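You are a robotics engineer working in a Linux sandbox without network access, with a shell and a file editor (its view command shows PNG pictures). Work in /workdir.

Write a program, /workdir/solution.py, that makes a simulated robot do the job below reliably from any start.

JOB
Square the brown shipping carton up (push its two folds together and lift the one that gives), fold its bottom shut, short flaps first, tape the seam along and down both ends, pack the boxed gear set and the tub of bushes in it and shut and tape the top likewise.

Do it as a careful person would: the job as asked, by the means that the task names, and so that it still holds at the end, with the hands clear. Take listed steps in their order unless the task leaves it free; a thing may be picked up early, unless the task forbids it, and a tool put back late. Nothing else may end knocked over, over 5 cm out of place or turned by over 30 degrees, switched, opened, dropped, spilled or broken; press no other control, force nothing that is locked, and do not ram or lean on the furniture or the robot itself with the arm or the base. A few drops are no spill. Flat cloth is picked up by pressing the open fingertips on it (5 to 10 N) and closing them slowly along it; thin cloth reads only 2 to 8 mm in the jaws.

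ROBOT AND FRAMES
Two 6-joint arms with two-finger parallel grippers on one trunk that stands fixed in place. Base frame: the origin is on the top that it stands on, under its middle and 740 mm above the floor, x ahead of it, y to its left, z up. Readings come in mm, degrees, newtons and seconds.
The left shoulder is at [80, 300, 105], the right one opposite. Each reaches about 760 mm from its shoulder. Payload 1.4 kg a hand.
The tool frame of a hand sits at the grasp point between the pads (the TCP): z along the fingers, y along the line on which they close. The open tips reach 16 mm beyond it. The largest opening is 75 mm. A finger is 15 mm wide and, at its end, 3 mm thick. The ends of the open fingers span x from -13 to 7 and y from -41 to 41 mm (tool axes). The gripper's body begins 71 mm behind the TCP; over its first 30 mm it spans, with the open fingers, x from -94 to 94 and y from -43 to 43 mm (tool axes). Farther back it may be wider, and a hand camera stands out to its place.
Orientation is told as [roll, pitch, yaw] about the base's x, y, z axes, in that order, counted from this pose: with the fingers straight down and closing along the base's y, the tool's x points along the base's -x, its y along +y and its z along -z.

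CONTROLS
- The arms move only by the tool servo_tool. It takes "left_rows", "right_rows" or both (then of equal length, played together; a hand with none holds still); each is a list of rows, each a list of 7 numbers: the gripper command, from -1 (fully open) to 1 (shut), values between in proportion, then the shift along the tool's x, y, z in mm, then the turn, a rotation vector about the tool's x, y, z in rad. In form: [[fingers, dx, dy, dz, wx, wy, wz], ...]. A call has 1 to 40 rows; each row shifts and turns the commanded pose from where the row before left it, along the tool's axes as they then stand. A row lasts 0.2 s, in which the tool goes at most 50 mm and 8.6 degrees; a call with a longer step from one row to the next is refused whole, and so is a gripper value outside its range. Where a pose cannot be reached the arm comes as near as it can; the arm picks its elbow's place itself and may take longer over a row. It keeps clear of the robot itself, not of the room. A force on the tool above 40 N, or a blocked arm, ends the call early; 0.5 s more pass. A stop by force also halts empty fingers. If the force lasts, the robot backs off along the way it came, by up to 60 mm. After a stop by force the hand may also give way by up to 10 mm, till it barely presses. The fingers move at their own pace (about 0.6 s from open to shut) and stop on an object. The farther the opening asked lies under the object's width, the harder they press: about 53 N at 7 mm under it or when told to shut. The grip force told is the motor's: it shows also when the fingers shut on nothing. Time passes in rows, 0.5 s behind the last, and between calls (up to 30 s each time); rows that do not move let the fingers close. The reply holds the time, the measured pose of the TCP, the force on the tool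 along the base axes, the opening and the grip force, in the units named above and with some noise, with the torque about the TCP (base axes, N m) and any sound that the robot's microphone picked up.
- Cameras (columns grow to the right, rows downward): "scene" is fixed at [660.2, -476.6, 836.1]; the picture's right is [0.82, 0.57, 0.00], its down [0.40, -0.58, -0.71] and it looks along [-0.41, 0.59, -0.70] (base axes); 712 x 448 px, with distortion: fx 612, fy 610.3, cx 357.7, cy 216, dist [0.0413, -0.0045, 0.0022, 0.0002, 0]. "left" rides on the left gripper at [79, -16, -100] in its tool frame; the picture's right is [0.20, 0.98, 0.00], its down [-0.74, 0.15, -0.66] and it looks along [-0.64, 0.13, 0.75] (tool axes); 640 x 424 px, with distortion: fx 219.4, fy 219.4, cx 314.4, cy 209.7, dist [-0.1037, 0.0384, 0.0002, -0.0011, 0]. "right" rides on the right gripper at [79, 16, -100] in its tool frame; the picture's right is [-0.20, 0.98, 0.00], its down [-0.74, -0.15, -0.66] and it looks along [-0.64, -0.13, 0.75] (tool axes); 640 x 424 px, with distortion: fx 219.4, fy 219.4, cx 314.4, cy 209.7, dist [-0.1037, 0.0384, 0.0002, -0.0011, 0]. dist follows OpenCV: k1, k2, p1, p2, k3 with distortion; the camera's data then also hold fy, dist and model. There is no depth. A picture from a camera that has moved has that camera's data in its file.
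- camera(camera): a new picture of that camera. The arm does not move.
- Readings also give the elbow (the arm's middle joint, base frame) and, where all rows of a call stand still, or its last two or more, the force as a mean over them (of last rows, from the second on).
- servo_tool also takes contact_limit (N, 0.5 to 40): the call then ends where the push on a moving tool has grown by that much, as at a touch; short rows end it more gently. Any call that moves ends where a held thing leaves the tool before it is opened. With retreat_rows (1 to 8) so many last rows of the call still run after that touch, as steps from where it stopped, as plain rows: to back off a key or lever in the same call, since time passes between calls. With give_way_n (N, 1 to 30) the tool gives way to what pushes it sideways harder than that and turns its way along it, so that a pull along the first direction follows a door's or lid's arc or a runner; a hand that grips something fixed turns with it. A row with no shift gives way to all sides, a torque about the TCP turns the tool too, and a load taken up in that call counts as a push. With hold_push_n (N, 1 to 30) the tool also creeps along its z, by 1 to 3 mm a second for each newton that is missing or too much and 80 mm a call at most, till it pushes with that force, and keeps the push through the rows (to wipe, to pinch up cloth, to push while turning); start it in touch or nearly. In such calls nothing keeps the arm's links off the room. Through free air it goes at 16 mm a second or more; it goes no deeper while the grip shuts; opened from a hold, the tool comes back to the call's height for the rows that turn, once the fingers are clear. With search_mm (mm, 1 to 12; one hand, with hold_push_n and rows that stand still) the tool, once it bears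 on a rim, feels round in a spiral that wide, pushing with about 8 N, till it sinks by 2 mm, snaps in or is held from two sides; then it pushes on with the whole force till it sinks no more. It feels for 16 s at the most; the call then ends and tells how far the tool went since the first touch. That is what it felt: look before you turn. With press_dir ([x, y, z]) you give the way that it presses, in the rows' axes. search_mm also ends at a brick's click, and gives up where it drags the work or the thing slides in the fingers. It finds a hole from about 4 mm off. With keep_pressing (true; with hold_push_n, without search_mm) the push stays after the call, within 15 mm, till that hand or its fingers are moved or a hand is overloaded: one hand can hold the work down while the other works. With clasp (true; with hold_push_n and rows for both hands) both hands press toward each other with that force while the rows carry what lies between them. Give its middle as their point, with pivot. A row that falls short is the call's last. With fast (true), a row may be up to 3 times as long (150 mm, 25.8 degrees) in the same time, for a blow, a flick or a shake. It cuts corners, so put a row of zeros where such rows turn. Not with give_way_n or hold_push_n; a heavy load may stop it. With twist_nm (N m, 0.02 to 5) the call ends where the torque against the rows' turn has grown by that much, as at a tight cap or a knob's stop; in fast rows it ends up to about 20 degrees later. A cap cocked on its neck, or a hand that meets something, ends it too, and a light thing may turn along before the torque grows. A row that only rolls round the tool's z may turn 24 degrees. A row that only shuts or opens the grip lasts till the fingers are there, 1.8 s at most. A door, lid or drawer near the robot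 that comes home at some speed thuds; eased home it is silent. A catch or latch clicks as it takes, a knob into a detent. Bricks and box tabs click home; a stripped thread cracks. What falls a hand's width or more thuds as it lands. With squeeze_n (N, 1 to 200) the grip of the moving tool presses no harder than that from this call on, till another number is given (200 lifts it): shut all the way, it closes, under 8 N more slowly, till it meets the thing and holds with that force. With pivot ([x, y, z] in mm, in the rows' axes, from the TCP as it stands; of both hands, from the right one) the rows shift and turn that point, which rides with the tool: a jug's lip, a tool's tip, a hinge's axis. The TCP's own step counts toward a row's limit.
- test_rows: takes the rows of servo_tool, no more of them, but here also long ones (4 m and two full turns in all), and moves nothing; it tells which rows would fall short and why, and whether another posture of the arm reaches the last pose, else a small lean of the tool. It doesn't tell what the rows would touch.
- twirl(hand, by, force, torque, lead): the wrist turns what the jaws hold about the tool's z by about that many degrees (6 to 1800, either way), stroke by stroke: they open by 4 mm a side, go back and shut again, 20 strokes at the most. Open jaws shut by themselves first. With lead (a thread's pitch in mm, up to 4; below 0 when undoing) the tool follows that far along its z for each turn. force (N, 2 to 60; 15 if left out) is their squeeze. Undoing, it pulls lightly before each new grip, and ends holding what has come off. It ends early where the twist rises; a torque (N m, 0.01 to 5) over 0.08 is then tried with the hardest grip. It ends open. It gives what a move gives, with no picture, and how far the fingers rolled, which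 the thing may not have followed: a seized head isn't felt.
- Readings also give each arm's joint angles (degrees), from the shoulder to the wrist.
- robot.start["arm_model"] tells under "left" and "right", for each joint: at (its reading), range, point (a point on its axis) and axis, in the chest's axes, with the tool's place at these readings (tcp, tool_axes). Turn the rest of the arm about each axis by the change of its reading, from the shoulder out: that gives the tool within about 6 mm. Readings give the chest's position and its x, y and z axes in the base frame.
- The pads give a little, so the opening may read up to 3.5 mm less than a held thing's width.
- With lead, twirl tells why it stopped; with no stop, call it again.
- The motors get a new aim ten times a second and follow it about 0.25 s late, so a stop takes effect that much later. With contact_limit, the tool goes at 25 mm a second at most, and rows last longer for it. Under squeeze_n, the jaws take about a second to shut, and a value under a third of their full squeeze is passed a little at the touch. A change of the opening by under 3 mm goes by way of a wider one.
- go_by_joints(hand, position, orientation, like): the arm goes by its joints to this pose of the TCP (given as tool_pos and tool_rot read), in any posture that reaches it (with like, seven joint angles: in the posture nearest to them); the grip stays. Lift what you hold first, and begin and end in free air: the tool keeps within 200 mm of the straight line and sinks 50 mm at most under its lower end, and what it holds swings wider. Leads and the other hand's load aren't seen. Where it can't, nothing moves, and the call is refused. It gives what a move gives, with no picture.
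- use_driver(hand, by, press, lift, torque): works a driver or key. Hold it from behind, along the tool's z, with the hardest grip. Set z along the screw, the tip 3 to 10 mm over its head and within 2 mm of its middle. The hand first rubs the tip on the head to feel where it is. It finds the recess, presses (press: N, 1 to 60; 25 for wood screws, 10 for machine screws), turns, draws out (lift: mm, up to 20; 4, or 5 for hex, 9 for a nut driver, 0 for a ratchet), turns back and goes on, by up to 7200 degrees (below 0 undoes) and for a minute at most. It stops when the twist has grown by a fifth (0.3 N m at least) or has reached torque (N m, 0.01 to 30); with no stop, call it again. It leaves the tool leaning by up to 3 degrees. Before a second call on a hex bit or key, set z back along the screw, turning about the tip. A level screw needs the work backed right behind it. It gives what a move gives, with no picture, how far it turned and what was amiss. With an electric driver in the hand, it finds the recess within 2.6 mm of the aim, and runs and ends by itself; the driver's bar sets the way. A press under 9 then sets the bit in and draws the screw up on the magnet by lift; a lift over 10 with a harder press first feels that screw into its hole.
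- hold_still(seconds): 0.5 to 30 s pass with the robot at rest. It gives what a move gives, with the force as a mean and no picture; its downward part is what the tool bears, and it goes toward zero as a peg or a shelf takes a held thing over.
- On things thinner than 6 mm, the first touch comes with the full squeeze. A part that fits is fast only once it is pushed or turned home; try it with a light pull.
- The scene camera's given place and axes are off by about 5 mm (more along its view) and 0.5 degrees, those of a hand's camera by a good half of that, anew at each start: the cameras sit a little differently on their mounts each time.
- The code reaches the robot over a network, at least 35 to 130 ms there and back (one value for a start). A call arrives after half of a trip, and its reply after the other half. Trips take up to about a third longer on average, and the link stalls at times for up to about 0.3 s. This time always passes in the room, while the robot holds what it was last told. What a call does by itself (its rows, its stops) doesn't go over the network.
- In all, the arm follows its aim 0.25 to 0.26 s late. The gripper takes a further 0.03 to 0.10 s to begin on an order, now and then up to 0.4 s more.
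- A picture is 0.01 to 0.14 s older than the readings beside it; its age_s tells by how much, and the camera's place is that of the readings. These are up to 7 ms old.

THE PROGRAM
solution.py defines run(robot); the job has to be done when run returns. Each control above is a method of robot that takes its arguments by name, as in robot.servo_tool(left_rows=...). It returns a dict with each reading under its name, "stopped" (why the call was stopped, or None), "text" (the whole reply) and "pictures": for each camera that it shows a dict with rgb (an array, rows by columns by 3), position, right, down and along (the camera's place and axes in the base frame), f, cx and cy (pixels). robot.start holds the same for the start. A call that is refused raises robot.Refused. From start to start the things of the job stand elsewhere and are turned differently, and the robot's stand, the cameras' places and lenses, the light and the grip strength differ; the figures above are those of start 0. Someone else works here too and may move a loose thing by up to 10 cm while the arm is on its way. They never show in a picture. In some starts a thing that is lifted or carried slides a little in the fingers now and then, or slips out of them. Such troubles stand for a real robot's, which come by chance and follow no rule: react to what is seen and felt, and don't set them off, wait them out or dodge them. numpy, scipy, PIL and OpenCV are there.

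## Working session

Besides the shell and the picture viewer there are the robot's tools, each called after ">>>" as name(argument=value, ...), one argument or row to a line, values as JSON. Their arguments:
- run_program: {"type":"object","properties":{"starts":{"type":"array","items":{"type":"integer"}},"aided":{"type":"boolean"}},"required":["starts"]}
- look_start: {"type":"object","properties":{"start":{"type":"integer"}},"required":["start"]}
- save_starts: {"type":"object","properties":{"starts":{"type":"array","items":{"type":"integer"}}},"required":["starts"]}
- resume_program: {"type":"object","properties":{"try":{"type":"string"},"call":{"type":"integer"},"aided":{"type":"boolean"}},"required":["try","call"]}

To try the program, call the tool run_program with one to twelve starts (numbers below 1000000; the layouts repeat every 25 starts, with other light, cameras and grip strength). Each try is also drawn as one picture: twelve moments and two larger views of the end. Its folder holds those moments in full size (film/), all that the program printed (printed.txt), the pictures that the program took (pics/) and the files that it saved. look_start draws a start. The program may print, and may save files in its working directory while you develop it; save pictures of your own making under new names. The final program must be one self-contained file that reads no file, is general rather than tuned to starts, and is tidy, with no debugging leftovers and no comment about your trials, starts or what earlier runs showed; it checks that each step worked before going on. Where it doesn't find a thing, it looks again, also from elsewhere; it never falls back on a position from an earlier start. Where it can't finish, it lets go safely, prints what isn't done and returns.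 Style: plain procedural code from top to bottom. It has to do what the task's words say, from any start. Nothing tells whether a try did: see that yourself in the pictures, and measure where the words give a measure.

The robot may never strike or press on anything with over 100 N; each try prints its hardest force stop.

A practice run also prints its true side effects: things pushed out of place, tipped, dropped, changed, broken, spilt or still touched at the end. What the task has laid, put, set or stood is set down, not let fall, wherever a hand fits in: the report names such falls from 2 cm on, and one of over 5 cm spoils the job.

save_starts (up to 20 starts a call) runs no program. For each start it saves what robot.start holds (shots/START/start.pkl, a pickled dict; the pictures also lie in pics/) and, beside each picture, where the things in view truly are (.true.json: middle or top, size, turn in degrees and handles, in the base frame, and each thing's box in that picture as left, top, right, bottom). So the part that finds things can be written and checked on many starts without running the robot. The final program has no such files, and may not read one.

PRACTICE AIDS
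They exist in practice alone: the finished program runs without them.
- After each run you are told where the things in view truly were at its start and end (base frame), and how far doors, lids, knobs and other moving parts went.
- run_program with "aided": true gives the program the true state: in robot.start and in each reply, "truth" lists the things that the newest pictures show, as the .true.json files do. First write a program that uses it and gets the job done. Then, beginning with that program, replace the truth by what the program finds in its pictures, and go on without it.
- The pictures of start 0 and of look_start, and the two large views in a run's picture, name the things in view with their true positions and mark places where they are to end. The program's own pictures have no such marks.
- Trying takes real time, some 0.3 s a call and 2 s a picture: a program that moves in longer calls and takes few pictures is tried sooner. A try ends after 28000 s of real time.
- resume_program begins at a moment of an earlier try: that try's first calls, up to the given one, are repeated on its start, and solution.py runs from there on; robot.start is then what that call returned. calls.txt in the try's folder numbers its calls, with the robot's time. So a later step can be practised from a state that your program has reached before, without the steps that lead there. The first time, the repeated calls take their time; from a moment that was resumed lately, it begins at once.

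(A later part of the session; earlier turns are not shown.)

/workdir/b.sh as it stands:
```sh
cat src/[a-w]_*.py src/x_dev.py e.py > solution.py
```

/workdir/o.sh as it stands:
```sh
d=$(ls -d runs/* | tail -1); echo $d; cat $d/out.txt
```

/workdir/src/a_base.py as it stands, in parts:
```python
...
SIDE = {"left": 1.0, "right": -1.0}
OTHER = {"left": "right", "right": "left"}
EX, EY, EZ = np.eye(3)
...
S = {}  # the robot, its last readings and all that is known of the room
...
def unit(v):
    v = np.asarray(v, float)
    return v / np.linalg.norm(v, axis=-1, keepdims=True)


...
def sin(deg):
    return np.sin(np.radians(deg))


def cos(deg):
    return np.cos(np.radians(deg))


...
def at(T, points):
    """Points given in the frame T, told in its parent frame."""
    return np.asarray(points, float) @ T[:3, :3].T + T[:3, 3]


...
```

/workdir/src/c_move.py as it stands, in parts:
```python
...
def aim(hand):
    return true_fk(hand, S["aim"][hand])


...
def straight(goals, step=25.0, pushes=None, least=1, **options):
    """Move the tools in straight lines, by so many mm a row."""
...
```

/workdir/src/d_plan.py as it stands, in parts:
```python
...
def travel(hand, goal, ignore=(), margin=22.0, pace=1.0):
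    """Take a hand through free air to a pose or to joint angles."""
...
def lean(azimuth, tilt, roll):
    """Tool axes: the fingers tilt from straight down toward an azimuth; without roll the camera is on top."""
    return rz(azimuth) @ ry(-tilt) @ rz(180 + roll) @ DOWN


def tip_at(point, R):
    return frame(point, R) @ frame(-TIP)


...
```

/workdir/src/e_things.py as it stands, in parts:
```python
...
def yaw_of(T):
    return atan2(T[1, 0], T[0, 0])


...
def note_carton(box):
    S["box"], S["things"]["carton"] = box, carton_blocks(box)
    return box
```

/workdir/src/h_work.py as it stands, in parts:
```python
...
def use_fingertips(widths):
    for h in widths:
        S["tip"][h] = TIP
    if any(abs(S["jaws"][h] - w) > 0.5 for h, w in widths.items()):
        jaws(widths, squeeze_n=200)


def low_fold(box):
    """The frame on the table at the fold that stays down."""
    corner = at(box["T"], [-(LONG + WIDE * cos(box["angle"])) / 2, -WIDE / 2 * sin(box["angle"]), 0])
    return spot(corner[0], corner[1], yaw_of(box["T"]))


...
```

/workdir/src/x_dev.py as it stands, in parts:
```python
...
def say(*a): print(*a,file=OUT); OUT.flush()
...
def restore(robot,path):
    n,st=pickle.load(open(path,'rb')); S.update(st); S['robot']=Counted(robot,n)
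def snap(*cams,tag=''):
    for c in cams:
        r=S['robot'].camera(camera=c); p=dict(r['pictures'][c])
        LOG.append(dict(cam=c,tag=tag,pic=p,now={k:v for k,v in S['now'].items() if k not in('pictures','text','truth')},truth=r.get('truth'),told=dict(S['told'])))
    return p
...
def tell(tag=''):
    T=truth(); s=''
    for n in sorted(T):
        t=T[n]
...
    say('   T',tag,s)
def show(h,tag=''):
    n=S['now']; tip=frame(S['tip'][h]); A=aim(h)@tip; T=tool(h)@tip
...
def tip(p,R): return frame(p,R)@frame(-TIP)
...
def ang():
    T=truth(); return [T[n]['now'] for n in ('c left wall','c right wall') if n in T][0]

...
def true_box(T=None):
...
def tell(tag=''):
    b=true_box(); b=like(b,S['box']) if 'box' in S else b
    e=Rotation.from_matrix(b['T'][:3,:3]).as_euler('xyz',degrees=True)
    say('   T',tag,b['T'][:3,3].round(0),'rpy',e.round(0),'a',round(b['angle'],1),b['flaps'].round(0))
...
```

```bash
cd /workdir && cat src/c_move.py src/d_plan.py
```

```text
# ---------------------------------------------------------------- where the arms truly are

STIFFNESS = np.radians([80.0, 80.0, 80.0, 10.0, 10.0, 10.0])  # N m a degree
DRAG = np.array([0.33, 0.22, 0.27, 0.85, 0.9, 0.8])  # degrees by which a moving joint without load trails
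MID_POSTURE = np.array([0.0, 0.0, 100.0, 70.0, 0.0, 0.0])


def nudge(x):
    """A small change of pose from three shifts (mm) and three turns (degrees)."""
    return frame(x[:3], turn(np.radians(x[3:6])))


def joint_torques(hand, q, force, point=(0, 0, 0), torque=(0, 0, 0)):
    """Torques in the joints from a force (base axes) at a point of the tool."""
    T, p, a = chain(hand, q)
    return ((np.cross(at(T, point) - p, force) / 1000.0 + torque) * a).sum(1)


def weight_torques(hand, q):
    T, p, a = chain(hand, q)
    middles = np.array([p[0], (p[1] + p[2]) / 2, (p[2] + p[3]) / 2, (p[3] + p[4]) / 2 + 40 * a[4], p[4],
                        at(T, [-40, 0, -95])])
    weights = np.triu(np.tile([0.0, 11.8, 9.8, 4.4, 3.4, 6.9], (6, 1)))
    lever = weights @ middles - weights.sum(1)[:, None] * p
    return (lever[:, 0] * a[:, 1] - lever[:, 1] * a[:, 0]) / 1000.0


def error_terms(hand, q, trailing=np.zeros(6)):
    """What the joints' errors grow with: nothing, load, play, the last move's way, and the angle."""
    g = weight_torques(hand, q)
    return np.array([np.ones(6), g, np.tanh(g / 0.03), np.tanh(3 * trailing),
                     sin(q - MID_POSTURE), cos(q - MID_POSTURE) - 1])


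def stand(hand, errors):
    return frame(foot(hand)) @ nudge(errors[6]) @ frame(-foot(hand))


def true_fk(hand, q, terms=None, errors=None):
    errors = S["errors"][hand] if errors is None else errors
    terms = error_terms(hand, q) if terms is None else terms
    return stand(hand, errors) @ fk(hand, q + (terms * errors[:6]).sum(0))


def true_ik(hand, T):
    errors = S["errors"][hand]
    q, spare = ik(hand, inv(stand(hand, errors)) @ T)
    q = q - (error_terms(hand, q) * errors[:6]).sum(0)
    return q, min(spare + 6.0, (q - Q_MIN).min(), (Q_MAX - q).min())


def tool(hand):
    q = joints(hand)
    return true_fk(hand, q, error_terms(hand, q, S["told"][hand] - q))


def aim(hand):
    return true_fk(hand, S["aim"][hand])


def opening(hand):
    return S["now"][hand + "_opening"]


# ---------------------------------------------------------------- moving

def take_over(hand):
    """Go on from the pose that is read, which the robot holds after a stop."""
    S["cmd"][hand] = read_pose(hand)
    S["told"][hand] = joints(hand)
    S["aim"][hand] = joints(hand)
    S["trim"][hand] = np.zeros(6)
    S["way"][hand] = np.zeros(6)
    S["push"][hand] = np.zeros(6)


def drag(hand, q):
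    return DRAG + 0.145 * np.abs(weight_torques(hand, q) + lead(hand, q, S["push"][hand]) * STIFFNESS)


def lead(hand, q, push):
    """Degrees by which the command must lead q to bear the load and to give the push."""
    weight, middle = S["load"][hand]
    torques = joint_torques(hand, q, weight * EZ, middle) + joint_torques(hand, q, push[:3], S["tip"][hand], push[3:])
    return torques / STIFFNESS - 0.03 * weight_torques(hand, q)


def send(told, **options):
    """Command lists of joint angles for one hand or both; False if the robot stopped short."""
    count = max(len(qs) for qs in told.values())
    last = {h: S["told"][h] for h in told}
    pose = {h: S["cmd"][h] for h in told}
    steps = []
    for k in range(count):
        goal = {h: np.clip(qs[min(k, len(qs) - 1)], Q_MIN + 2.5, Q_MAX - 2.5) for h, qs in told.items()}
        parts = 1
        while True:
            qs = [{h: last[h] + (goal[h] - last[h]) * (i + 1) / parts for h in told} for i in range(parts)]
            poses = [{h: fk(h, q[h]) for h in told} for q in qs]
            far, angle = np.max([apart(a[h], b[h]) for a, b in zip([pose] + poses, poses) for h in told], axis=0)
            if far < 48 and angle < 8.3:
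                break
            parts += 1
        steps += zip(qs, poses)
        last, pose = goal, poses[-1]
    for k in range(0, len(steps), 40):
        rows = {h + "_rows": [] for h in told}
        for q, T in steps[k:k + 40]:
            for h in told:
                D = inv(S["cmd"][h]) @ T[h]
                rows[h + "_rows"].append([1 - S["jaws"][h] / 37.5, *D[:3, 3].tolist(), *turn_vector(D[:3, :3]).tolist()])
                S["cmd"][h], S["told"][h] = T[h], q[h]
        S["now"] = S["robot"].servo_tool(**rows, **options)
        if S["now"]["stopped"] or "out of reach" in S["now"]["text"]:
            print("The robot stopped short:", S["now"]["stopped"] or [l for l in S["now"]["text"].split("\n") if "out of reach" in l])
            for h in told:
                take_over(h)
            return False
    return True


def follow(paths, pushes=None, **options):
    """Take the hands through lists of joint angles, leading them for friction, load and push."""
    told = {}
    for h, path in paths.items():
        wanted = np.asarray((pushes or {}).get(h, S["push"][h]), float)
        wanted = np.pad(wanted, [(0, 0)] * (wanted.ndim - 1) + [(0, 6 - wanted.shape[-1])])
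        if wanted.ndim == 1:
            wanted = np.linspace(S["push"][h], wanted, len(path) + 1)[1:]
        told[h] = []
        for q, push in zip(path, wanted):
            S["way"][h] = np.clip(S["way"][h] + (q - S["aim"][h]) / 0.3, -1, 1)
            S["aim"][h], S["push"][h] = q, push
            told[h].append(q + drag(h, q) * S["way"][h] + S["trim"][h] + lead(h, q, push))
    return send(told, **options)


def through(paths, pushes=None, **options):
    """Take the hands through lists of tool poses."""
    solved = {h: [true_ik(h, T) for T in path] for h, path in paths.items()}
    if min(spare for path in solved.values() for _, spare in path) < -4:
        raise Trouble("a pose is out of reach")
    return follow({h: [q for q, _ in path] for h, path in solved.items()}, pushes, **options)


def straight(goals, step=25.0, pushes=None, least=1, **options):
    """Move the tools in straight lines, by so many mm a row."""
    start = {h: aim(h) for h in goals}
    far, angle = np.max([apart(start[h], T) for h, T in goals.items()], axis=0)
    n = int(max(least, np.ceil(far / step), np.ceil(angle / min(7.0, step / 2))))
    return through({h: [between(start[h], T, (i + 1) / n) for i in range(n)] for h, T in goals.items()},
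                   pushes, **options)


def settle(*hands, within=1.5, tries=3):
    """Trim the commands till free hands rest where they are aimed."""
    for _ in range(tries):
        off = [h for h in hands if apart(fk(h, joints(h)) @ frame(S["tip"][h]), fk(h, S["aim"][h]) @ frame(S["tip"][h]))[0] > within]
        if not off:
            return
        for h in off:
            miss = S["aim"][h] - joints(h)
            way = np.where(np.abs(miss) > 0.12, np.sign(miss), S["way"][h])
            S["trim"][h] += np.clip(miss, -3, 3) * np.where(way * S["way"][h] > 0.9, 0.9, 0.3)
            S["way"][h] = way
        follow({h: [S["aim"][h]] for h in off})


def jaws(widths, **options):
    """Open or shut the fingers to these widths."""
    S["jaws"].update(widths)
    return send({h: [S["told"][h]] * 2 for h in widths}, **options)


def felt_torques(hand):
    """Torques in the joints from what the hand pushes on, beyond its load and the friction."""
    q = joints(hand)
    return (S["told"][hand] - q - lead(hand, q, np.zeros(6)) - drag(hand, q) * S["way"][hand]) * STIFFNESS


def felt_push(hand):
    """The force with which the hand's working point pushes."""
    q = joints(hand)
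    J = np.column_stack([joint_torques(hand, q, e, S["tip"][hand]) for e in np.eye(3)])
    doubt = drag(hand, q) * STIFFNESS
    A = J / doubt[:, None]
    return np.linalg.solve(A.T @ A + 0.01 * np.eye(3), A.T @ (felt_torques(hand) / doubt))


def begin(robot):
    S.update(robot=robot, now=robot.start)
    for name in ("cmd", "told", "aim", "trim", "way", "push", "jaws", "load", "tip", "errors", "held", "things"):
        S[name] = {}
    for h in HANDS:
        take_over(h)
        S["jaws"][h], S["load"][h], S["tip"][h] = 75.0, (0.0, np.zeros(3)), np.zeros(3)
        S["errors"][h], S["held"][h] = np.zeros((8, 6)), np.zeros((0, 4))


def anchor(hand):
    """Make the robot's commanded pose a known one."""
    T = S["cmd"][hand]
    angles = Rotation.from_matrix(T[:3, :3] @ DOWN).as_euler("xyz", degrees=True)
    S["now"] = S["robot"].go_by_joints(hand=hand, position=T[:3, 3].tolist(), orientation=angles.tolist())


# ---------------------------------------------------------------- keeping clear

POLE = [block(np.eye(4), [-26, -26, 0], [26, 26, 900]), block(np.eye(4), [-45, -45, 0], [45, 45, 105]),
        block(np.eye(4), [-70, -70, 400], [70, 70, 1200])]
HAND_BALLS = 2 * len(FINGER_BALLS) + len(PALM_BALLS)
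RANDOM = np.random.default_rng(0)


def ball_gap(a, b):
    return (np.linalg.norm(a[:, None, :3] - b[None, :, :3], axis=2) - a[:, None, 3] - b[None, :, 3]).min()


def block_gaps(balls, blocks):
    """For each ball, its distance from the nearest of the boxes."""
    T, half = np.array([b[0] for b in blocks]), np.array([b[1] for b in blocks])
    d = np.abs((balls[None, :, :3] - T[:, None, :3, 3]) @ T[:, :3, :3]) - half[:, None]
    return (np.linalg.norm(np.maximum(d, 0), axis=2) + np.minimum(d.max(2), 0)).min(0) - balls[:, 3]


def body(hand, q, width=None):
    """Balls where an arm truly is, and those of what it holds."""
    errors = S["errors"][hand]
    q, base = q + errors[0], stand(hand, errors)
    balls = arm_balls(hand, q, max(S["jaws"][hand], opening(hand)) if width is None else width)
    balls[:, :3] = at(base, balls[:, :3])
    held = S["held"][hand].copy()
    if len(held):
        held[:, :3] = at(base @ fk(hand, q), held[:, :3])
    return balls, held


def room(hand, ignore=(), other=None, width=None):
    """A function that tells how many mm an arm at given joint angles keeps from everything."""
    blocks = POLE + [b for name, thing in S["things"].items() if name not in ignore for b in thing]
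    mate = np.vstack(body(OTHER[hand], S["aim"][OTHER[hand]] if other is None else other))
    skip = 8 if "table" in ignore else 0

    def gap(q):
        balls, held = body(hand, q, width)
        outer = np.vstack([balls[:HAND_BALLS + 2], held])
        moving = np.vstack([balls[:-3], held])
        low = balls[skip:-3] if skip else moving
        return min(block_gaps(moving, blocks).min(), (low[:, 2] - low[:, 3]).min(), ball_gap(outer, balls[-7:]),
                   ball_gap(np.vstack([balls[HAND_BALLS - 2:HAND_BALLS], held]), balls[-11:-7]),
                   1e3 if "arm" in ignore else ball_gap(moving, mate))

    return gap


def route(hand, start, goal, gap, margin):
    """Joint angles to pass on a free way from start to goal."""
    ends = [(q, gap(q)) for q in (start, goal)]

    def free(a, b):
        t, span = 0.0, np.abs(b - a) @ [8.0, 8.0, 8.0, 5.0, 4.0, 3.0] + 1e-6
        while t < 1:
            q = a + t * (b - a)
            need = min([margin] + [g - 3 + 0.5 * np.abs(q - end).max() for end, g in ends])
            spare = gap(q) - need
            if spare < 0 or np.abs(ik(hand, fk(hand, q))[0] - q).max() > 1:
                return False
            t += max(spare, 15.0) / span
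        return True

    if free(start, goal):
        return [start, goal]
    low = np.array([min(start[0], goal[0]) - 35, -55, 50, -60, -65, -112])
    high = np.array([max(start[0], goal[0]) + 35, 45, 155, 84, 65, 112])
    trees = [[(start, -1)], [(goal, -1)]]
    for k in range(1500):
        tree, facing = trees[k % 2], trees[1 - k % 2]
        target = np.clip(RANDOM.uniform(low, high), Q_MIN + 4, Q_MAX - 4)
        i = int(np.argmin([np.linalg.norm(q - target) for q, _ in tree]))
        new = tree[i][0] + (target - tree[i][0]) * min(1.0, RANDOM.uniform(10, 50) / np.linalg.norm(target - tree[i][0]))
        if not free(new, tree[i][0]):
            continue
        tree.append((new, i))
        j = int(np.argmin([np.linalg.norm(q - new) for q, _ in facing]))
        if free(new, facing[j][0]):
            halves = []
            for nodes, n in ((tree, len(tree) - 1), (facing, j)):
                halves.append([])
                while n >= 0:
                    halves[-1].append(nodes[n][0])
                    n = nodes[n][1]
            way = halves[k % 2][::-1] + halves[1 - k % 2]
            for _ in range(25):
                a, b = np.sort(RANDOM.uniform(0, len(way) - 1, 2))
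                qa, qb = (way[int(t)] + t % 1 * (way[int(t) + 1] - way[int(t)]) for t in (a, b))
                if int(a) < int(b) and free(qa, qb):
                    way = way[:int(a) + 1] + [qa, qb] + way[int(b) + 1:]
            return way
    raise Trouble("the %s arm finds no free way" % hand)


def travel(hand, goal, ignore=(), margin=22.0, pace=1.0):
    """Take a hand through free air to a pose or to joint angles."""
    if np.ndim(goal) == 2:
        goal, spare = true_ik(hand, goal)
        if spare < -3:
            raise Trouble("a pose is out of the %s arm's reach" % hand)
    way = route(hand, S["aim"][hand], goal, room(hand, ignore), margin)
    fine = np.vstack([np.linspace(a, b, int(np.abs(b - a).max() / 3) + 2) for a, b in zip(way, way[1:])])
    poses = [fk(hand, q) for q in fine]
    costs = np.array([apart(a, b) for a, b in zip(poses, poses[1:])]) / [36.0, 7.0]
    rows = np.r_[0, np.cumsum(np.maximum(costs.max(1), np.abs(np.diff(fine, axis=0)).max(1) / 7.0) + 1e-9)] / pace
    steps = np.r_[0.45, np.ones(int(rows[-1])), 0.45, 0.15]
    marks = np.cumsum(steps) / steps.sum() * rows[-1]
    S["trim"][hand], S["push"][hand] = np.zeros(6), np.zeros(6)
    if not follow({hand: np.column_stack([np.interp(marks, rows, column) for column in fine.T])}):
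        raise Trouble("the %s arm was stopped on its way" % hand)



def lean(azimuth, tilt, roll):
    """Tool axes: the fingers tilt from straight down toward an azimuth; without roll the camera is on top."""
    return rz(azimuth) @ ry(-tilt) @ rz(180 + roll) @ DOWN


def tip_at(point, R):
    return frame(point, R) @ frame(-TIP)


def ease(hand, T, shapes, width=0.0, mate=None):
    """How well a pose at work suits an arm: the least of its clearances, in mm."""
    q, spare = true_ik(hand, T)
    balls, _ = body(hand, q, width)
    others = POLE + [b for name, thing in S["things"].items() if name != "carton" for b in thing]
    gaps = [2.0 * spare - 8, block_gaps(balls[:-3], others).min(), (balls[8:-3, 2] - balls[8:-3, 3]).min() + 8,
            ball_gap(balls[:HAND_BALLS + 2], balls[-7:]) - 4]
    if shapes:
        gaps.append(block_gaps(balls[10:-3], shapes).min() + 8)
    if mate is not None:
        gaps.append(ball_gap(balls[:-3], mate) + 4)
    return np.array(gaps)


def best_leans(hand, points, shapes, wish, stiff=(1.0, 1.0, 0.3), width=0.0, mates=None):
    """Poses with the fingertips at these points, leaning as nearly as wished at the first and the last."""
    wish = np.broadcast_to(np.asarray(wish, float), (2, 3))
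    n = len(points)
    picks = np.unique(np.linspace(0, n - 1, 4).round().astype(int))
    mate_balls = {i: None if mates is None else body(OTHER[hand], true_ik(OTHER[hand], mates[i])[0], 0.0)[0] for i in picks}

    def pose(x, i):
        return tip_at(points[i], lean(*(x[0] + (x[1] - x[0]) * i / max(n - 1, 1))))

    def misfit(x):
        x = x.reshape(2, 3)
        lack = [np.maximum(20 - ease(hand, pose(x, i), shapes[i], width, mate_balls[i]), 0) for i in picks]
        return np.concatenate(lack + [0.2 * ((x - wish) * stiff).ravel(), 0.1 * (x[1] - x[0] - wish[1] + wish[0])])

    x = least_squares(misfit, wish.ravel(), diff_step=1e-4, x_scale=10.0, max_nfev=14, ftol=0.01).x
    return [pose(x.reshape(2, 3), i) for i in range(n)]
```

```bash
cd /workdir && cat src/e_things.py src/h_work.py src/x_dev.py e.py lib.py p.py
```

```text
# ---------------------------------------------------------------- the things of the job

LONG, WIDE, HIGH, CARD, FLAP = 210.0, 150.0, 96.0, 4.0, 75.0
FLAT = 2.0  # the angle between the walls of the flat carton
ON_SIDE = rx(90)
ROLLER, ROLLER_RADIUS = np.array([141.0, -44.0, 29.0]), 12.0
GUN_GRIP = frame([-58, -17, 20], pointing(-EZ, EX))
GUN_BALLS = np.array([[141, -44, 16, 14], [141, -44, 42, 14], [115, -25, 14, 16], [115, -25, 44, 16], [90, -15, 29, 30],
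                      [58, 8, 29, 37], [33, 33, 29, 37], [8, 8, 29, 37], [33, -17, 29, 37], [-25, -17, 15, 25],
                      [-110, -17, 29, 20], [-140, -17, 29, 20]], float)


def carton(T, angle, flaps=None):
    """A carton's state. Its frame is at its middle, x along the seam and z toward flaps 0 to 3."""
    return {"T": T, "angle": float(angle), "flaps": np.zeros(8) if flaps is None else np.array(flaps, float)}


def wall_frames(box):
    """The middles of the walls' inner faces (short, short, long, long), each with y pointing inward."""
    T, a = box["T"], box["angle"]
    across = WIDE / 2 * np.array([cos(a), sin(a), 0])
    return [T @ frame(-LONG / 2 * EX, rz(a - 180)), T @ frame(LONG / 2 * EX, rz(a)),
            T @ frame(-across), T @ frame(across, rz(180))]


def flap_frame(box, k, angle=None):
    """A flap's frame on its crease: z toward its free edge, y toward its inner side."""
    upright = frame(R=np.eye(3) if k < 4 else ry(180))
    crease = HIGH / 2 - (CARD if k % 4 < 2 else 0)
    return wall_frames(box)[k % 4] @ upright @ frame(crease * EZ, rx(-(box["flaps"][k] if angle is None else angle)))


def carton_blocks(box):
    """Four walls and eight flaps."""
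    halves = [WIDE / 2, WIDE / 2, LONG / 2, LONG / 2]
    tops = [HIGH / 2 - CARD] * 2 + [HIGH / 2] * 2
    walls = [block(W, [-w, -CARD, -h], [w, 0, h]) for W, w, h in zip(wall_frames(box), halves, tops)]
    return walls + [block(flap_frame(box, k), [3 - halves[k % 4], -CARD, 0], [halves[k % 4] - 3, 0, FLAP])
                    for k in range(8)]


def lying(fold, angle):
    """The carton on its side; fold is a frame on the table at the fold that stays down."""
    return carton(fold @ frame([(LONG + WIDE * cos(angle)) / 2, 0, CARD + WIDE / 2 * sin(angle)], ON_SIDE), angle)


def moved(box, T):
    return carton(T, box["angle"], box["flaps"])


def spun(box):
    """The same carton, told in a frame that is turned half round its z."""
    return carton(box["T"] @ frame(R=rz(180)), box["angle"], box["flaps"][[1, 0, 3, 2, 5, 4, 7, 6]])


def upended(box):
    """The same carton, told in a frame that is turned half round its x."""
    return carton(box["T"] @ frame(R=rx(180)), 180 - box["angle"], box["flaps"][[4, 5, 7, 6, 0, 1, 3, 2]])


def yaw_of(T):
    return atan2(T[1, 0], T[0, 0])


def spot(x, y, yaw, z=0.0):
    return frame([x, y, z], rz(yaw))


def note_carton(box):
    S["box"], S["things"]["carton"] = box, carton_blocks(box)
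    return box


# ---------------------------------------------------------------- squaring the carton

def tip(hand):
    return at(tool(hand), S["tip"][hand])


def shifted(T, by):
    return frame(by) @ T


def use_fingertips(widths):
    for h in widths:
        S["tip"][h] = TIP
    if any(abs(S["jaws"][h] - w) > 0.5 for h, w in widths.items()):
        jaws(widths, squeeze_n=200)


def low_fold(box):
    """The frame on the table at the fold that stays down."""
    corner = at(box["T"], [-(LONG + WIDE * cos(box["angle"])) / 2, -WIDE / 2 * sin(box["angle"]), 0])
    return spot(corner[0], corner[1], yaw_of(box["T"]))


def open_flat():
    """Push the folds together and lift the one that gives, till the walls stand."""
    fold = low_fold(S["box"])
    along, yaw = fold[:3, 0], yaw_of(fold)
    lifter = "left" if along[1] > 0 else "right"
    stop, s = OTHER[lifter], SIDE[lifter]
    use_fingertips({lifter: 0, stop: 0})

    def lifting(point, tilt, skew=0.0):
        return tip_at(point, lean(yaw + 180 - s * skew, tilt, -90 * s))

    def stopping(point, tilt):
        return tip_at(point, lean(yaw, tilt, 90 * s))

    rest = at(fold, [-9, 0, -2])
    travel(lifter, lifting(at(fold, [385, 0, 35]), 15, 8))
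    travel(stop, stopping(at(fold, [-20, 0, 35]), 20))
    straight({lifter: lifting(at(fold, [380, 0, 3]), 15, 8), stop: stopping(at(fold, [-12, 0, 3]), 20)}, 6)
    straight({stop: stopping(rest, 20)}, 3, {stop: -14 * EZ}, least=3)
    straight({lifter: lifting(at(fold, [346, 0, 2]), 15, 8)}, 4)
    straight({lifter: aim(lifter), stop: aim(stop)}, 4, {lifter: -4 * along, stop: -18 * EZ}, least=2)
    A = tip(stop) * [1, 1, 0] + 2 * EZ
    span = np.linalg.norm((tip(lifter) - A)[:2])
    along = unit((tip(lifter) - A) * [1, 1, 0])

    def slope(rise):
        return along * cos(rise) + EZ * sin(rise)

    def squeezing(rise, bevel):
        return {lifter: lifting(A + (span - 3) * slope(rise), bevel - rise), stop: stopping(rest, bevel + rise)}

    straight(squeezing(8, 15), 8)
    straight(squeezing(16, 15), 8, {lifter: -6 * slope(16)})
    for force, bevels in ((22, (15, 9, 3)), (26, (3, 9, 15, 20)), (30, (20, 14, 8, 2))):
        for bevel in bevels:
            straight(squeezing(16, bevel), 4, {lifter: -force * slope(16), stop: 0.2 * force * along - 19 * EZ}, least=4)
            given = span - np.linalg.norm(tip(lifter) - tip(stop))
            say('squeeze', force, bevel, round(given, 1)); tell()  #D
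            if given > 11:
                break
        if given > 11:
            break
    else:
        straight(squeezing(16, 15), 4, {lifter: -5 * slope(16), stop: -12 * EZ}, least=5)
        straight(squeezing(0, 15), 8)
        straight({lifter: shifted(aim(lifter), 35 * along + 5 * EZ), stop: shifted(aim(stop), 20 * EZ - 15 * along)},
                 8, {h: np.zeros(3) for h in HANDS})
        return False
    fold = spot(*(tip(stop) + 4 * along)[:2], atan2(along[1], along[0]))

    def rim(angle):
        return at(fold, [LONG + 143 * cos(angle) + 4, 0, 143 * sin(angle) - 2])

    def push(angle):
        return -5.0 * unit(rim(angle) - fold[:3, 3])

    straight({lifter: lifting(rim(40), 5), stop: stopping(rest, 48)}, 6, {lifter: push(40), stop: -10 * EZ}, least=5)
    show(lifter); tell()  #D
    angles = np.arange(43, 101, 3.0)
    path = [lifting(rim(a), np.interp(a, [40, 100], [5, 30])) for a in angles]
    through({lifter: path}, {lifter: [push(a) for a in angles]})
    show(lifter); tell()  #D
    through({lifter: path[::-1][:-2]}, {lifter: np.zeros(3)})
    straight({lifter: shifted(aim(lifter), 30 * along)}, 10)
    note_carton(lying(fold, 55))
    return True


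def overbend():
    """Lean the walls well past upright, since the creases spring back."""
    box = S["box"]
    fold = low_fold(box)
    along, yaw = fold[:3, 0], yaw_of(fold)
    hand = "left" if along[1] > 0 else "right"
    stop = OTHER[hand]

    def top(angle, above=0.0):
        point = at(fold, [LONG - 22 + WIDE * cos(angle), 0, 2 * CARD + WIDE * sin(angle) + above])
        return tip_at(point, lean(yaw + 180, np.interp(angle, [50, 130], [15, 25]), -75 * SIDE[hand]))

    def push(angle):
        spring = np.interp(angle - box["angle"], [0, 40, 80], [0, 3.5, 4.7])
        return fold[:3, :3] @ ry(-angle) @ [-8.0, 0, spring]

    travel(hand, top(box["angle"], 25), margin=12)
    straight({hand: top(box["angle"], -3)}, 5)
    straight({hand: aim(hand)}, 5, {hand: push(box["angle"])}, least=2)
    show(hand); tell()  #D
    first, second = np.linspace(box["angle"], 100, 14)[1:], np.linspace(100, 134, 11)[1:]
    through({hand: [top(a, -3) for a in first]}, {hand: [push(a) for a in first]})
    show(hand); tell()  #D
    straight({stop: shifted(aim(stop), 25 * EZ - 110 * along)}, 20, {stop: np.zeros(3)})
    through({hand: [top(a, -3) for a in second]}, {hand: [push(a) for a in second]})
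    show(hand); tell()  #D
    back = np.linspace(134, 82, 14)[1:]
    through({hand: [top(a, -3) for a in back]},
            {hand: [fold[:3, :3] @ ry(-a) @ [-6.0, 0, 4.7 * (a - 82) / 52] for a in back]})
    show(hand); tell()  #D
    straight({hand: aim(hand)}, 5, {hand: np.zeros(3)}, least=2)
    straight({hand: top(82, 22)}, 8)
    note_carton(lying(fold, 81))

import pickle, time, copy, sys, traceback
np.set_printoptions(suppress=True,linewidth=220,precision=1)
LOG=[]; OUT=open('out.txt','w')
def say(*a): print(*a,file=OUT); OUT.flush()
class Counted:
    def __init__(s,robot,n=0): s.r=robot; s.n=n; s.start=robot.start; s.Refused=robot.Refused; s.truth=robot.start.get('truth')
    def __getattr__(s,name):
        def f(**k):
            r=getattr(s.r,name)(**k); s.n+=1; s.truth=r.get('truth',s.truth); return r
        return f
def mark(name):
    pickle.dump((S['robot'].n,{k:v for k,v in S.items() if k not in('robot',)}),open(f'state_{name}.pkl','wb')); say('MARK',name,'call',S['robot'].n,'t',S['now']['t'])
def restore(robot,path):
    n,st=pickle.load(open(path,'rb')); S.update(st); S['robot']=Counted(robot,n)
def snap(*cams,tag=''):
    for c in cams:
        r=S['robot'].camera(camera=c); p=dict(r['pictures'][c])
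        LOG.append(dict(cam=c,tag=tag,pic=p,now={k:v for k,v in S['now'].items() if k not in('pictures','text','truth')},truth=r.get('truth'),told=dict(S['told'])))
    return p
def dump(): pickle.dump(LOG,open('log.pkl','wb'))
def truth(): return {t['name'].replace('brown shipping carton','c'):t for t in S['robot'].truth}
def tell(tag=''):
    T=truth(); s=''
    for n in sorted(T):
        t=T[n]
        if 'now' in t and (abs(t['now'])>1 and 'back wall' not in n): s+=' '+''.join(w[0] for w in n.split()[1:])+'=%.1f'%t['now']
        elif n=='c' or (n=='red tape gun' and t['centre'][2]>32): s+=f" {n[:3]}{[int(x) for x in t['centre']]} y{t.get('yaw')} t{t.get('tilt')}"
    say('   T',tag,s)
def show(h,tag=''):
    n=S['now']; tip=frame(S['tip'][h]); A=aim(h)@tip; T=tool(h)@tip
    extra=[l for l in n['text'].split('\n') if not l.startswith(('t:','left_','right_','chest','left joints','right joints','stops so'))]
    say(tag,S['robot'].n,n['t'],h[0],'aim',A[:3,3].round(0),'d',(T-A)[:3,3].round(1),'push',felt_push(h).round(1),n[h+'_opening'],extra or '')
def cal9():
    for h in HANDS:
        z=np.load(f'/workdir/v/cal9_{h}.npy').reshape(8,6); S['errors'][h]=z[[0,2,3,4,5,6,7,1]]
LIMIT=500
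def watchdog():
    import threading, os, faulthandler
    def bark():
        say('WATCHDOG'); faulthandler.dump_traceback(file=OUT); OUT.flush()
        try: dump()
        finally: os._exit(3)
    t=threading.Timer(LIMIT,bark); t.daemon=True; t.start(); return t
def run(robot):
    dog=watchdog(); t0=time.time()
    try: trial(robot)
    except Exception: say(''.join(l[:150]+'\n' for l in traceback.format_exc().split('\n') if '^^' not in l)[-900:])
    dump(); dog.cancel(); say('real',round(time.time()-t0))
def tip(p,R): return frame(p,R)@frame(-TIP)
def low(p,R):
    c=np.array([[x,y,16] for x in(-13,7) for y in(-3,3)])-TIP; return tip(np.array(p)-(c@R.T)[:,2].min()*EZ,R)
_send=send
def send(told,**k):
    ok=_send(told,**k)
    if not ok and not S.get('lenient'): raise Trouble('stopped '+S['now']['text'].split('\n')[-1])
    return ok
def ang():
    T=truth(); return [T[n]['now'] for n in ('c left wall','c right wall') if n in T][0]

WALLS=['left','right','front','back']
def true_box(T=None):
    T=T or truth(); names=[f'c {w} wall' for w in WALLS]+[f'c {w} {e} flap' for e in ('bottom','top') for w in WALLS]; names[2]='c'
    old=S.setdefault('tb',dict(a=2.,f=np.zeros(8)))
    for n in names[:2]:
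        if n in T: old['a']=T[n]['now']
    if names[3] in T: old['a']=180-T[names[3]]['now']
    for k in range(8):
        if names[4+k] in T: old['f'][k]=T[names[4+k]]['now']
    B=carton_blocks(carton(np.eye(4),old['a'],old['f'])); I=[i for i,n in enumerate(names) if n in T]
    P=np.array([B[i][0][:3,3] for i in I]); Q=np.array([T[names[i]]['centre'] for i in I])
    R=Rotation.align_vectors(Q-Q.mean(0),P-P.mean(0))[0].as_matrix()
    return carton(frame(Q.mean(0)-R@P.mean(0),R),old['a'],old['f'])
def like(b,guess):
    return min([b,spun(b),upended(b),spun(upended(b))],key=lambda c:apart(c['T'],guess['T'])[1])
def tell(tag=''):
    b=true_box(); b=like(b,S['box']) if 'box' in S else b
    e=Rotation.from_matrix(b['T'][:3,:3]).as_euler('xyz',degrees=True)
    say('   T',tag,b['T'][:3,3].round(0),'rpy',e.round(0),'a',round(b['angle'],1),b['flaps'].round(0))
def true_find(guess=None):
    return note_carton(like(true_box(),guess or S['box']))
def trial(robot):
    restore(robot,'/workdir/runs/010_start9/state_flat.pkl')
    note_carton(true_box()); tell()
    say(open_flat()); snap('scene'); tell(); true_find()
    mark('open')
    overbend(); snap('scene'); tell(); true_find()
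    mark('sq')
import glob,pickle,numpy as np
for f in sorted(glob.glob('/workdir/src/[a-w]_*.py')): exec(open(f).read())
np.set_printoptions(suppress=True,precision=1,linewidth=200)
class Fake:
    def __init__(s,k): s.start=pickle.load(open(f'/workdir/shots/{k}/start.pkl','rb'))
TIP=np.array([0,0,15.])
def tip(p,R): return frame(p,R)@frame(-TIP)
def chk(h,T,w=0,ign=('arm','table')):
    q,sp=ik(h,T); return q.round(0),round(sp),round(room(h,ign,width=w)(q))
from tools import *
import os
if os.path.exists("v/a.png"): os.remove("v/a.png")
import sys
d=sorted(glob.glob('runs/*'))[-1]; L=pickle.load(open(d+'/log.pkl','rb'))
cols=int(sys.argv[1]); sc=float(sys.argv[2]); I=eval(sys.argv[3]) if len(sys.argv)>3 else range(len(L))
sheet([L[i]['pic']['rgb'] for i in I],cols,scale=sc,labels=[f"{i} {L[i].get('tag','')}" for i in I])
```

```bash
cd /workdir && sed -i '/^def tip(p,R)/d; /^def low(p,R):/,+1d' src/x_dev.py && sed -i '/^def tip(p,R)/d' lib.py && grep -n "def tip\|def low" src/*.py lib.py; sh b.sh; python3 -c "import ast;ast.parse(open('solution.py').read())"
```

```text
src/d_plan.py:121:def tip_at(point, R):
src/h_work.py:5:def tip(hand):
src/h_work.py:20:def low_fold(box):
```

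>>> resume_program(
  try="010_start9",
  call=43,
  aided=true,
)

```text
start 9: the program ran to its end; ended at 110 s after 28 calls; force stops 0; side effects: none; picture: runs/022_start9/film.png
truly, at the start (base frame, mm): brown shipping carton middle [215.0, 140.0, 2.0], turned 90.0 degrees; boxed gear set middle [346.0, -104.0, 18.0], turned 88.0 degrees; brown shipping carton inside top [257.0, 140.0, 79.0], turned 90.0 degrees; tub of bushes middle [132.0, -51.0, 19.0], turned 80.0 degrees; brown shipping carton back bottom flap middle [301.0, 290.0, 11.0], turned to 0.0 degrees (shut 90.0, open 0.0); blue plug middle [325.0, -444.0, 7.0], turned -90.0 degrees; brown shipping carton back wall middle [215.0, 290.0, 11.0], turned to 178.0 degrees (shut 90.0, open 0.0); brown shipping carton front bottom flap middle [301.0, 140.0, 2.0], turned to 0.0 degrees (shut 90.0, open 0.0); brown shipping carton left bottom flap middle [297.0, 110.0, 8.0], turned to 0.0 degrees (shut 90.0, open 0.0); blue plug middle [325.0, -496.0, 7.0], turned -90.0 degrees; brown shipping carton left wall middle [215.0, 110.0, 8.0], turned to 2.0 degrees (shut 90.0, open 0.0); brown shipping carton back top flap middle [129.0, 290.0, 11.0], turned to 0.0 degrees (shut 90.0, open 0.0); blue motor lead middle [201.0, -470.0, 3.0]; brown shipping carton front top flap middle [129.0, 140.0, 2.0], turned to 0.0 degrees (shut 90.0, open 0.0); brown shipping carton left top flap middle [133.0, 110.0, 8.0], turned to 0.0 degrees (shut 90.0, open 0.0); red tape gun middle [186.0, 541.0, 29.0], turned -170.0 degrees
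truly, at the end (base frame, mm): brown shipping carton middle [196.0, -17.0, 2.0], turned 82.0 degrees; boxed gear set middle [349.0, -310.0, 18.0], turned 88.0 degrees; brown shipping carton inside top [237.0, -23.0, 79.0], turned 82.0 degrees; tub of bushes middle [248.0, -336.0, 19.0], turned 80.0 degrees; brown shipping carton left wall middle [191.0, -53.0, 34.0], turned to 22.1 degrees (shut 90.0, open 0.0); brown shipping carton back wall middle [216.0, 120.0, 62.0], turned to 157.9 degrees (shut 90.0, open 0.0); brown shipping carton left bottom flap middle [272.0, -65.0, 34.0], turned to -0.1 degrees (shut 90.0, open 0.0); brown shipping carton back bottom flap middle [301.0, 108.0, 62.0], turned to 0.0 degrees (shut 90.0, open 0.0); brown shipping carton left top flap middle [109.0, -41.0, 34.0], turned to -0.0 degrees (shut 90.0, open 0.0); brown shipping carton back top flap middle [130.0, 133.0, 62.0], turned to 0.0 degrees (shut 90.0, open 0.0); brown shipping carton right wall middle [221.0, 156.0, 30.0], turned to 22.1 degrees (shut 90.0, open 0.0); brown shipping carton front bottom flap middle [281.0, -30.0, 3.0], turned to 1.1 degrees (shut 90.0, open 0.0); brown shipping carton front top flap middle [110.0, -5.0, 2.0], turned to 0.2 degrees (shut 90.0, open 0.0); brown shipping carton right bottom flap middle [303.0, 144.0, 30.0], turned to 0.3 degrees (shut 90.0, open 0.0); brown shipping carton right top flap middle [139.0, 168.0, 30.0], turned to -0.0 degrees (shut 90.0, open 0.0); blue motor lead middle [201.0, -470.0, 3.0]
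truly, parts that move: brown shipping carton back bottom flap turns from 90 (shut) to 0 (open) degrees: 0 at the start, 0 to 0 on the way, 0 at the end; brown shipping carton back wall turns from 90 (shut) to 0 (open) degrees: 178 at the start, 115.4 to 178 on the way, 157.9 at the end; brown shipping carton front bottom flap turns from 90 (shut) to 0 (open) degrees: 0 at the start, 0 to 1.2 on the way, 1.1 at the end; brown shipping carton left bottom flap turns from 90 (shut) to 0 (open) degrees: 0 at the start, -0.1 to 0 on the way, -0.1 at the end; brown shipping carton left wall turns from 90 (shut) to 0 (open) degrees: 2 at the start, 2 to 64.6 on the way, 22.1 at the end; brown shipping carton back top flap turns from 90 (shut) to 0 (open) degrees: 0 at the start, 0 to 0 on the way, 0 at the end; brown shipping carton front top flap turns from 90 (shut) to 0 (open) degrees: 0 at the start, 0 to 0.2 on the way, 0.2 at the end; brown shipping carton left top flap turns from 90 (shut) to 0 (open) degrees: 0 at the start, 0 to 0 on the way, -0 at the end
The robot stopped short: ["right hand out of reach, approached as far as the arm can: row 3 (row 3: the arm would meet the robot's body; short by 18.0 mm and 1.0 degrees)"]
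```

```bash
cd /workdir && sh o.sh
```

```text
runs/022_start9
   T  [208.  78.   6.] rpy [90.  0. 83.] a 2.0 [ 0. -0.  0.  0.  0. -0.  0.  0.]
squeeze 22 15 5.3
   T  [202.  51.  56.] rpy [ 91. -16.  83.] a 2.0 [ 0. -0.  0.  0.  0. -0.  0.  0.]
squeeze 22 9 5.2
   T  [202.  52.  55.] rpy [ 90. -15.  83.] a 2.0 [ 0. -0.  0.  0.  0. -0.  0.  0.]
squeeze 22 3 4.1
   T  [202.  52.  54.] rpy [ 90. -15.  83.] a 2.0 [ 0. -0.  0.  0.  0. -0.  0.  0.]
squeeze 26 3 5.8
   T  [202.  52.  54.] rpy [ 90. -15.  83.] a 2.0 [ 0. -0.  0.  0.  0. -0.  0.  0.]
squeeze 26 9 6.6
   T  [206.  50.  55.] rpy [ 90. -16.  82.] a 2.1 [ 0. -0.  0.  0.  0. -0.  0.  0.]
squeeze 26 15 5.3
   T  [206.  50.  55.] rpy [ 90. -16.  82.] a 2.1 [ 0. -0.  0.  0.  0. -0.  0.  0.]
squeeze 26 20 5.3
   T  [205.  50.  55.] rpy [ 90. -15.  82.] a 2.1 [ 0. -0.  0.  0.  0. -0.  0.  0.]
squeeze 30 20 5.7
   T  [205.  50.  55.] rpy [ 90. -16.  82.] a 2.1 [ 0. -0.  0.  0.  0. -0.  0.  0.]
squeeze 30 14 6.8
   T  [203.  50.  54.] rpy [ 90. -15.  83.] a 2.1 [ 0. -0.  0.  0.  0. -0.  0.  0.]
squeeze 30 8 26.5
   T  [202.  38.  55.] rpy [90.  0. 82.] a 42.7 [-0. -0.  1.  0. -0. -0.  0. -0.]
 62 90.4 l aim [227. 204.  90.] d [-3.1  0.8  2.3] push [-0.4 -4.8 -2.9] 0.0 
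   T  [202.  40.  51.] rpy [90.  0. 82.] a 38.5 [-0. -0.  1.  0. -0. -0.  0. -0.]
 63 95.0 l aim [209.  71. 139.] d [ 1.1  3.2 -1. ] push [-0.8 -4.4 -2.9] 0.0 
   T  [193. -25. 124.] rpy [ 90. -24.  82.] a 64.6 [-0. -0.  1.  0. -0. -0.  0. -0.]
True
   T  [205.  50.  34.] rpy [90. -0. 82.] a 24.2 [-0.  0.  1.  0. -0. -0.  0.  0.]
MARK open call 66 t 100.7
 69 105.2 l aim [227. 200.  66.] d [  0.3 -15.4   2.6] push [-0.6 -2.1 -2.1] 0.0 
   T  [206.  52.  32.] rpy [90.  0. 82.] a 22.1 [-0.  0.  1.  0. -0. -0.  0.  0.]
 70 108.4 l aim [204.  39. 153.] d [  2.1   0.2 -15.3] push [ 0.2 -0.3 -3.3] 0.0 
   T  [206.  52.  32.] rpy [90.  0. 82.] a 22.1 [-0.  0.  1.  0. -0. -0.  0.  0.]
py", line 860, in run
    try: trial(robot)
  File "solution.py", line 897, in trial
    overbend(); snap('scene'); tell(); true_find()
  File "solution.py", line 804, in overbend
    straight({stop: shifted(aim(stop), 25 * EZ - 110 * along)}, 20, {stop: np.zeros(3)})
  File "solution.py", line 405, in straight
    return through({h: [between(start[h], T, (i + 1) / n) for i in range(n)] for h, T in goals.items()},
                   pushes, **options)
  File "solution.py", line 397, in through
    return follow({h: [q for q, _ in path] for h, path in solved.items()}, pushes, **options)
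  File "solution.py", line 389, in follow
    return send(told, **options)
  File "solution.py", line 866, in send
    if not ok and not S.get('lenient'): raise Trouble('stopped '+S['now']['text'].split('\n')[-1])
<run_path>.Trouble: stopped chest axes: [[1.0, 0.0, 0.0], [0.0, 1.0, 0.0], [0.0, 0.0, 1.0]]


real 40
```

```bash
cd /workdir && cat > e.py <<'E'
def trial(robot):
    restore(robot,'/workdir/runs/010_start9/state_flat.pkl')
    note_carton(true_box()); tell()
    fold = low_fold(S["box"])
    along, yaw = fold[:3, 0], yaw_of(fold)
    lifter = "left" if along[1] > 0 else "right"
    stop, s = OTHER[lifter], SIDE[lifter]
    use_fingertips({lifter: 0, stop: 0})
    def lifting(point, tilt, skew=0.0):
        return tip_at(point, lean(yaw + 180 - s * skew, tilt, -90 * s))
    def stopping(point, tilt):
        return tip_at(point, lean(yaw, tilt, 90 * s))
    rest = at(fold, [-9, 0, -2])
    travel(lifter, lifting(at(fold, [385, 0, 35]), 15, 8))
    travel(stop, stopping(at(fold, [-20, 0, 35]), 30))
    straight({lifter: lifting(at(fold, [380, 0, 3]), 15, 8), stop: stopping(at(fold, [-12, 0, 3]), 30)}, 6)
    straight({stop: stopping(rest, 30)}, 3, {stop: -12 * EZ}, least=3)
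    straight({lifter: lifting(at(fold, [346, 0, 2]), 15, 8)}, 4)
    straight({lifter: aim(lifter), stop: aim(stop)}, 4, {lifter: -4 * along, stop: -14 * EZ}, least=2)
    A = tip(stop) * [1, 1, 0] + 2 * EZ
    span = np.linalg.norm((tip(lifter) - A)[:2])
    along = unit((tip(lifter) - A) * [1, 1, 0])
    def slope(rise):
        return along * cos(rise) + EZ * sin(rise)
    def squeezing(rise, bevel, t):
        return {lifter: lifting(A + (span - 3) * slope(rise), bevel - rise), stop: stopping(rest, t)}
    straight(squeezing(8, 15,30), 8)
    straight(squeezing(14, 3,30), 8, {lifter: -6 * slope(14)})
    ts=[30,36,42,48,54]
    for force in (9,12,15,18,21,24,27,30):
        r=[]
        for t in ts:
            straight(squeezing(14, 3, t), 4, {lifter: -force * slope(14), stop: 0.4 * force * along - 14 * EZ}, least=3)
            given = span - np.linalg.norm(tip(lifter) - tip(stop)); r+=[(t,round(given),ang())]
            if given>14: break
        say(force,r); tell(); show(stop); show(lifter); ts=ts[::-1]
        if given>14: break
    snap('scene','right')
E
sh b.sh
```

```text
(no output)
```

>>> resume_program(
  try="010_start9",
  call=43,
  aided=true,
)

```text
start 9: the program ran to its end; ended at 98 s after 29 calls; force stops 0; side effects: order box right is still touched; order box back is still touched; order box left is still touched; picture: runs/023_start9/film.png
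truly, at the start (base frame, mm): brown shipping carton middle [215.0, 140.0, 2.0], turned 90.0 degrees; boxed gear set middle [346.0, -104.0, 18.0], turned 88.0 degrees; brown shipping carton inside top [257.0, 140.0, 79.0], turned 90.0 degrees; tub of bushes middle [132.0, -51.0, 19.0], turned 80.0 degrees; brown shipping carton back bottom flap middle [301.0, 290.0, 11.0], turned to 0.0 degrees (shut 90.0, open 0.0); blue plug middle [325.0, -444.0, 7.0], turned -90.0 degrees; brown shipping carton back wall middle [215.0, 290.0, 11.0], turned to 178.0 degrees (shut 90.0, open 0.0); brown shipping carton front bottom flap middle [301.0, 140.0, 2.0], turned to 0.0 degrees (shut 90.0, open 0.0); brown shipping carton left bottom flap middle [297.0, 110.0, 8.0], turned to 0.0 degrees (shut 90.0, open 0.0); blue plug middle [325.0, -496.0, 7.0], turned -90.0 degrees; brown shipping carton left wall middle [215.0, 110.0, 8.0], turned to 2.0 degrees (shut 90.0, open 0.0); brown shipping carton back top flap middle [129.0, 290.0, 11.0], turned to 0.0 degrees (shut 90.0, open 0.0); blue motor lead middle [201.0, -470.0, 3.0]; brown shipping carton front top flap middle [129.0, 140.0, 2.0], turned to 0.0 degrees (shut 90.0, open 0.0); brown shipping carton left top flap middle [133.0, 110.0, 8.0], turned to 0.0 degrees (shut 90.0, open 0.0); red tape gun middle [186.0, 541.0, 29.0], turned -170.0 degrees
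truly, at the end (base frame, mm): brown shipping carton middle [193.0, -15.0, 2.0], turned 82.0 degrees; boxed gear set middle [349.0, -310.0, 18.0], turned 88.0 degrees; brown shipping carton inside top [234.0, -21.0, 79.0], turned 82.0 degrees; tub of bushes middle [248.0, -336.0, 19.0], turned 80.0 degrees; brown shipping carton left wall middle [186.0, -60.0, 49.0], turned to 36.1 degrees (shut 90.0, open 0.0); brown shipping carton right wall middle [217.0, 150.0, 46.0], turned to 36.0 degrees (shut 90.0, open 0.0); brown shipping carton back wall middle [210.0, 105.0, 94.0], turned to 144.0 degrees (shut 90.0, open 0.0); brown shipping carton left bottom flap middle [268.0, -72.0, 49.0], turned to 0.0 degrees (shut 90.0, open 0.0); brown shipping carton left top flap middle [105.0, -48.0, 49.0], turned to 0.0 degrees (shut 90.0, open 0.0); brown shipping carton right bottom flap middle [298.0, 138.0, 46.0], turned to -0.0 degrees (shut 90.0, open 0.0); brown shipping carton right top flap middle [135.0, 162.0, 46.0], turned to -0.0 degrees (shut 90.0, open 0.0); brown shipping carton back bottom flap middle [296.0, 92.0, 94.0], turned to 0.0 degrees (shut 90.0, open 0.0); brown shipping carton back top flap middle [125.0, 117.0, 94.0], turned to 0.0 degrees (shut 90.0, open 0.0); brown shipping carton front bottom flap middle [278.0, -28.0, 2.0], turned to 0.0 degrees (shut 90.0, open 0.0); brown shipping carton front top flap middle [107.0, -3.0, 2.0], turned to 0.1 degrees (shut 90.0, open 0.0); red tape gun middle [186.0, 541.0, 29.0], turned -170.0 degrees
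truly, parts that move: brown shipping carton back bottom flap turns from 90 (shut) to 0 (open) degrees: 0 at the start, 0 to 0 on the way, 0 at the end; brown shipping carton back wall turns from 90 (shut) to 0 (open) degrees: 178 at the start, 144 to 178 on the way, 144 at the end; brown shipping carton front bottom flap turns from 90 (shut) to 0 (open) degrees: 0 at the start, 0 to 0 on the way, 0 at the end; brown shipping carton left bottom flap turns from 90 (shut) to 0 (open) degrees: 0 at the start, 0 to 0 on the way, 0 at the end; brown shipping carton left wall turns from 90 (shut) to 0 (open) degrees: 2 at the start, 2 to 36.1 on the way, 36.1 at the end; brown shipping carton back top flap turns from 90 (shut) to 0 (open) degrees: 0 at the start, 0 to 0 on the way, 0 at the end; brown shipping carton front top flap turns from 90 (shut) to 0 (open) degrees: 0 at the start, 0 to 0.1 on the way, 0.1 at the end; brown shipping carton left top flap turns from 90 (shut) to 0 (open) degrees: 0 at the start, 0 to 0 on the way, 0 at the end
```

```bash
cd /workdir && sh o.sh
```

```text
runs/023_start9
   T  [208.  78.   6.] rpy [90.  0. 83.] a 2.0 [ 0. -0.  0.  0.  0. -0.  0.  0.]
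9 [(30, 1, 2.0), (36, 2, 2.0), (42, 2, 2.0), (48, 3, 2.0), (54, 2, 2.0)]
   T  [203.  52.  48.] rpy [ 90. -13.  82.] a 2.0 [ 0. -0.  0.  0.  0. -0.  0.  0.]
 56 80.1 r aim [ 186. -110.   -2.] d [-5.1 -7.4 -2.6] push [  9.2 -12.5  14.7] 0.0 
 56 80.1 l aim [228. 225.  89.] d [-2.7  1.1 -0.4] push [-0.6 -8.6 -1.7] 0.0 
12 [(54, 3, 2.0), (48, 3, 2.0), (42, 3, 2.0), (36, 3, 2.0), (30, 2, 2.1)]
   T  [203.  53.  48.] rpy [ 90. -14.  83.] a 2.0 [ 0. -0.  0.  0.  0. -0.  0.  0.]
 61 86.2 r aim [ 186. -110.   -2.] d [-3.2 -7.9 -0.9] push [ 6.8 -2.4 18.8] 0.0 
 61 86.2 l aim [228. 225.  89.] d [-4.1  0.9  0.3] push [ -0.8 -11.3  -2.8] 0.0 
15 [(30, 3, 2.1), (36, 4, 2.1), (42, 4, 2.1), (48, 3, 2.1), (54, 3, 2.1)]
   T  [203.  51.  48.] rpy [ 90. -13.  82.] a 2.1 [ 0. -0.  0.  0.  0. -0.  0.  0.]
 66 92.9 r aim [ 186. -110.   -2.] d [-5.3 -8.4 -3.1] push [ 9.1 -4.9 10. ] 0.0 
 66 92.9 l aim [228. 225.  89.] d [-3.5 -1.2 -0.5] push [ -1.1 -13.7  -3.3] 0.0 
18 [(54, 4, 2.1), (48, 4, 2.1), (42, 5, 7.1), (36, 19, 36.0)]
   T  [202.  45.  48.] rpy [90. -0. 82.] a 36.0 [ 0. -0.  0.  0.  0. -0.  0.  0.]
 70 97.8 r aim [ 186. -110.   -2.] d [-6.1 -7.6 -0.9] push [ 7.  -2.2 16.5] 0.0 
 70 97.8 l aim [228. 225.  89.] d [ -4.  -16.2  -0.8] push [ -1.1 -13.4  -4.6] 0.0 
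real 28
```

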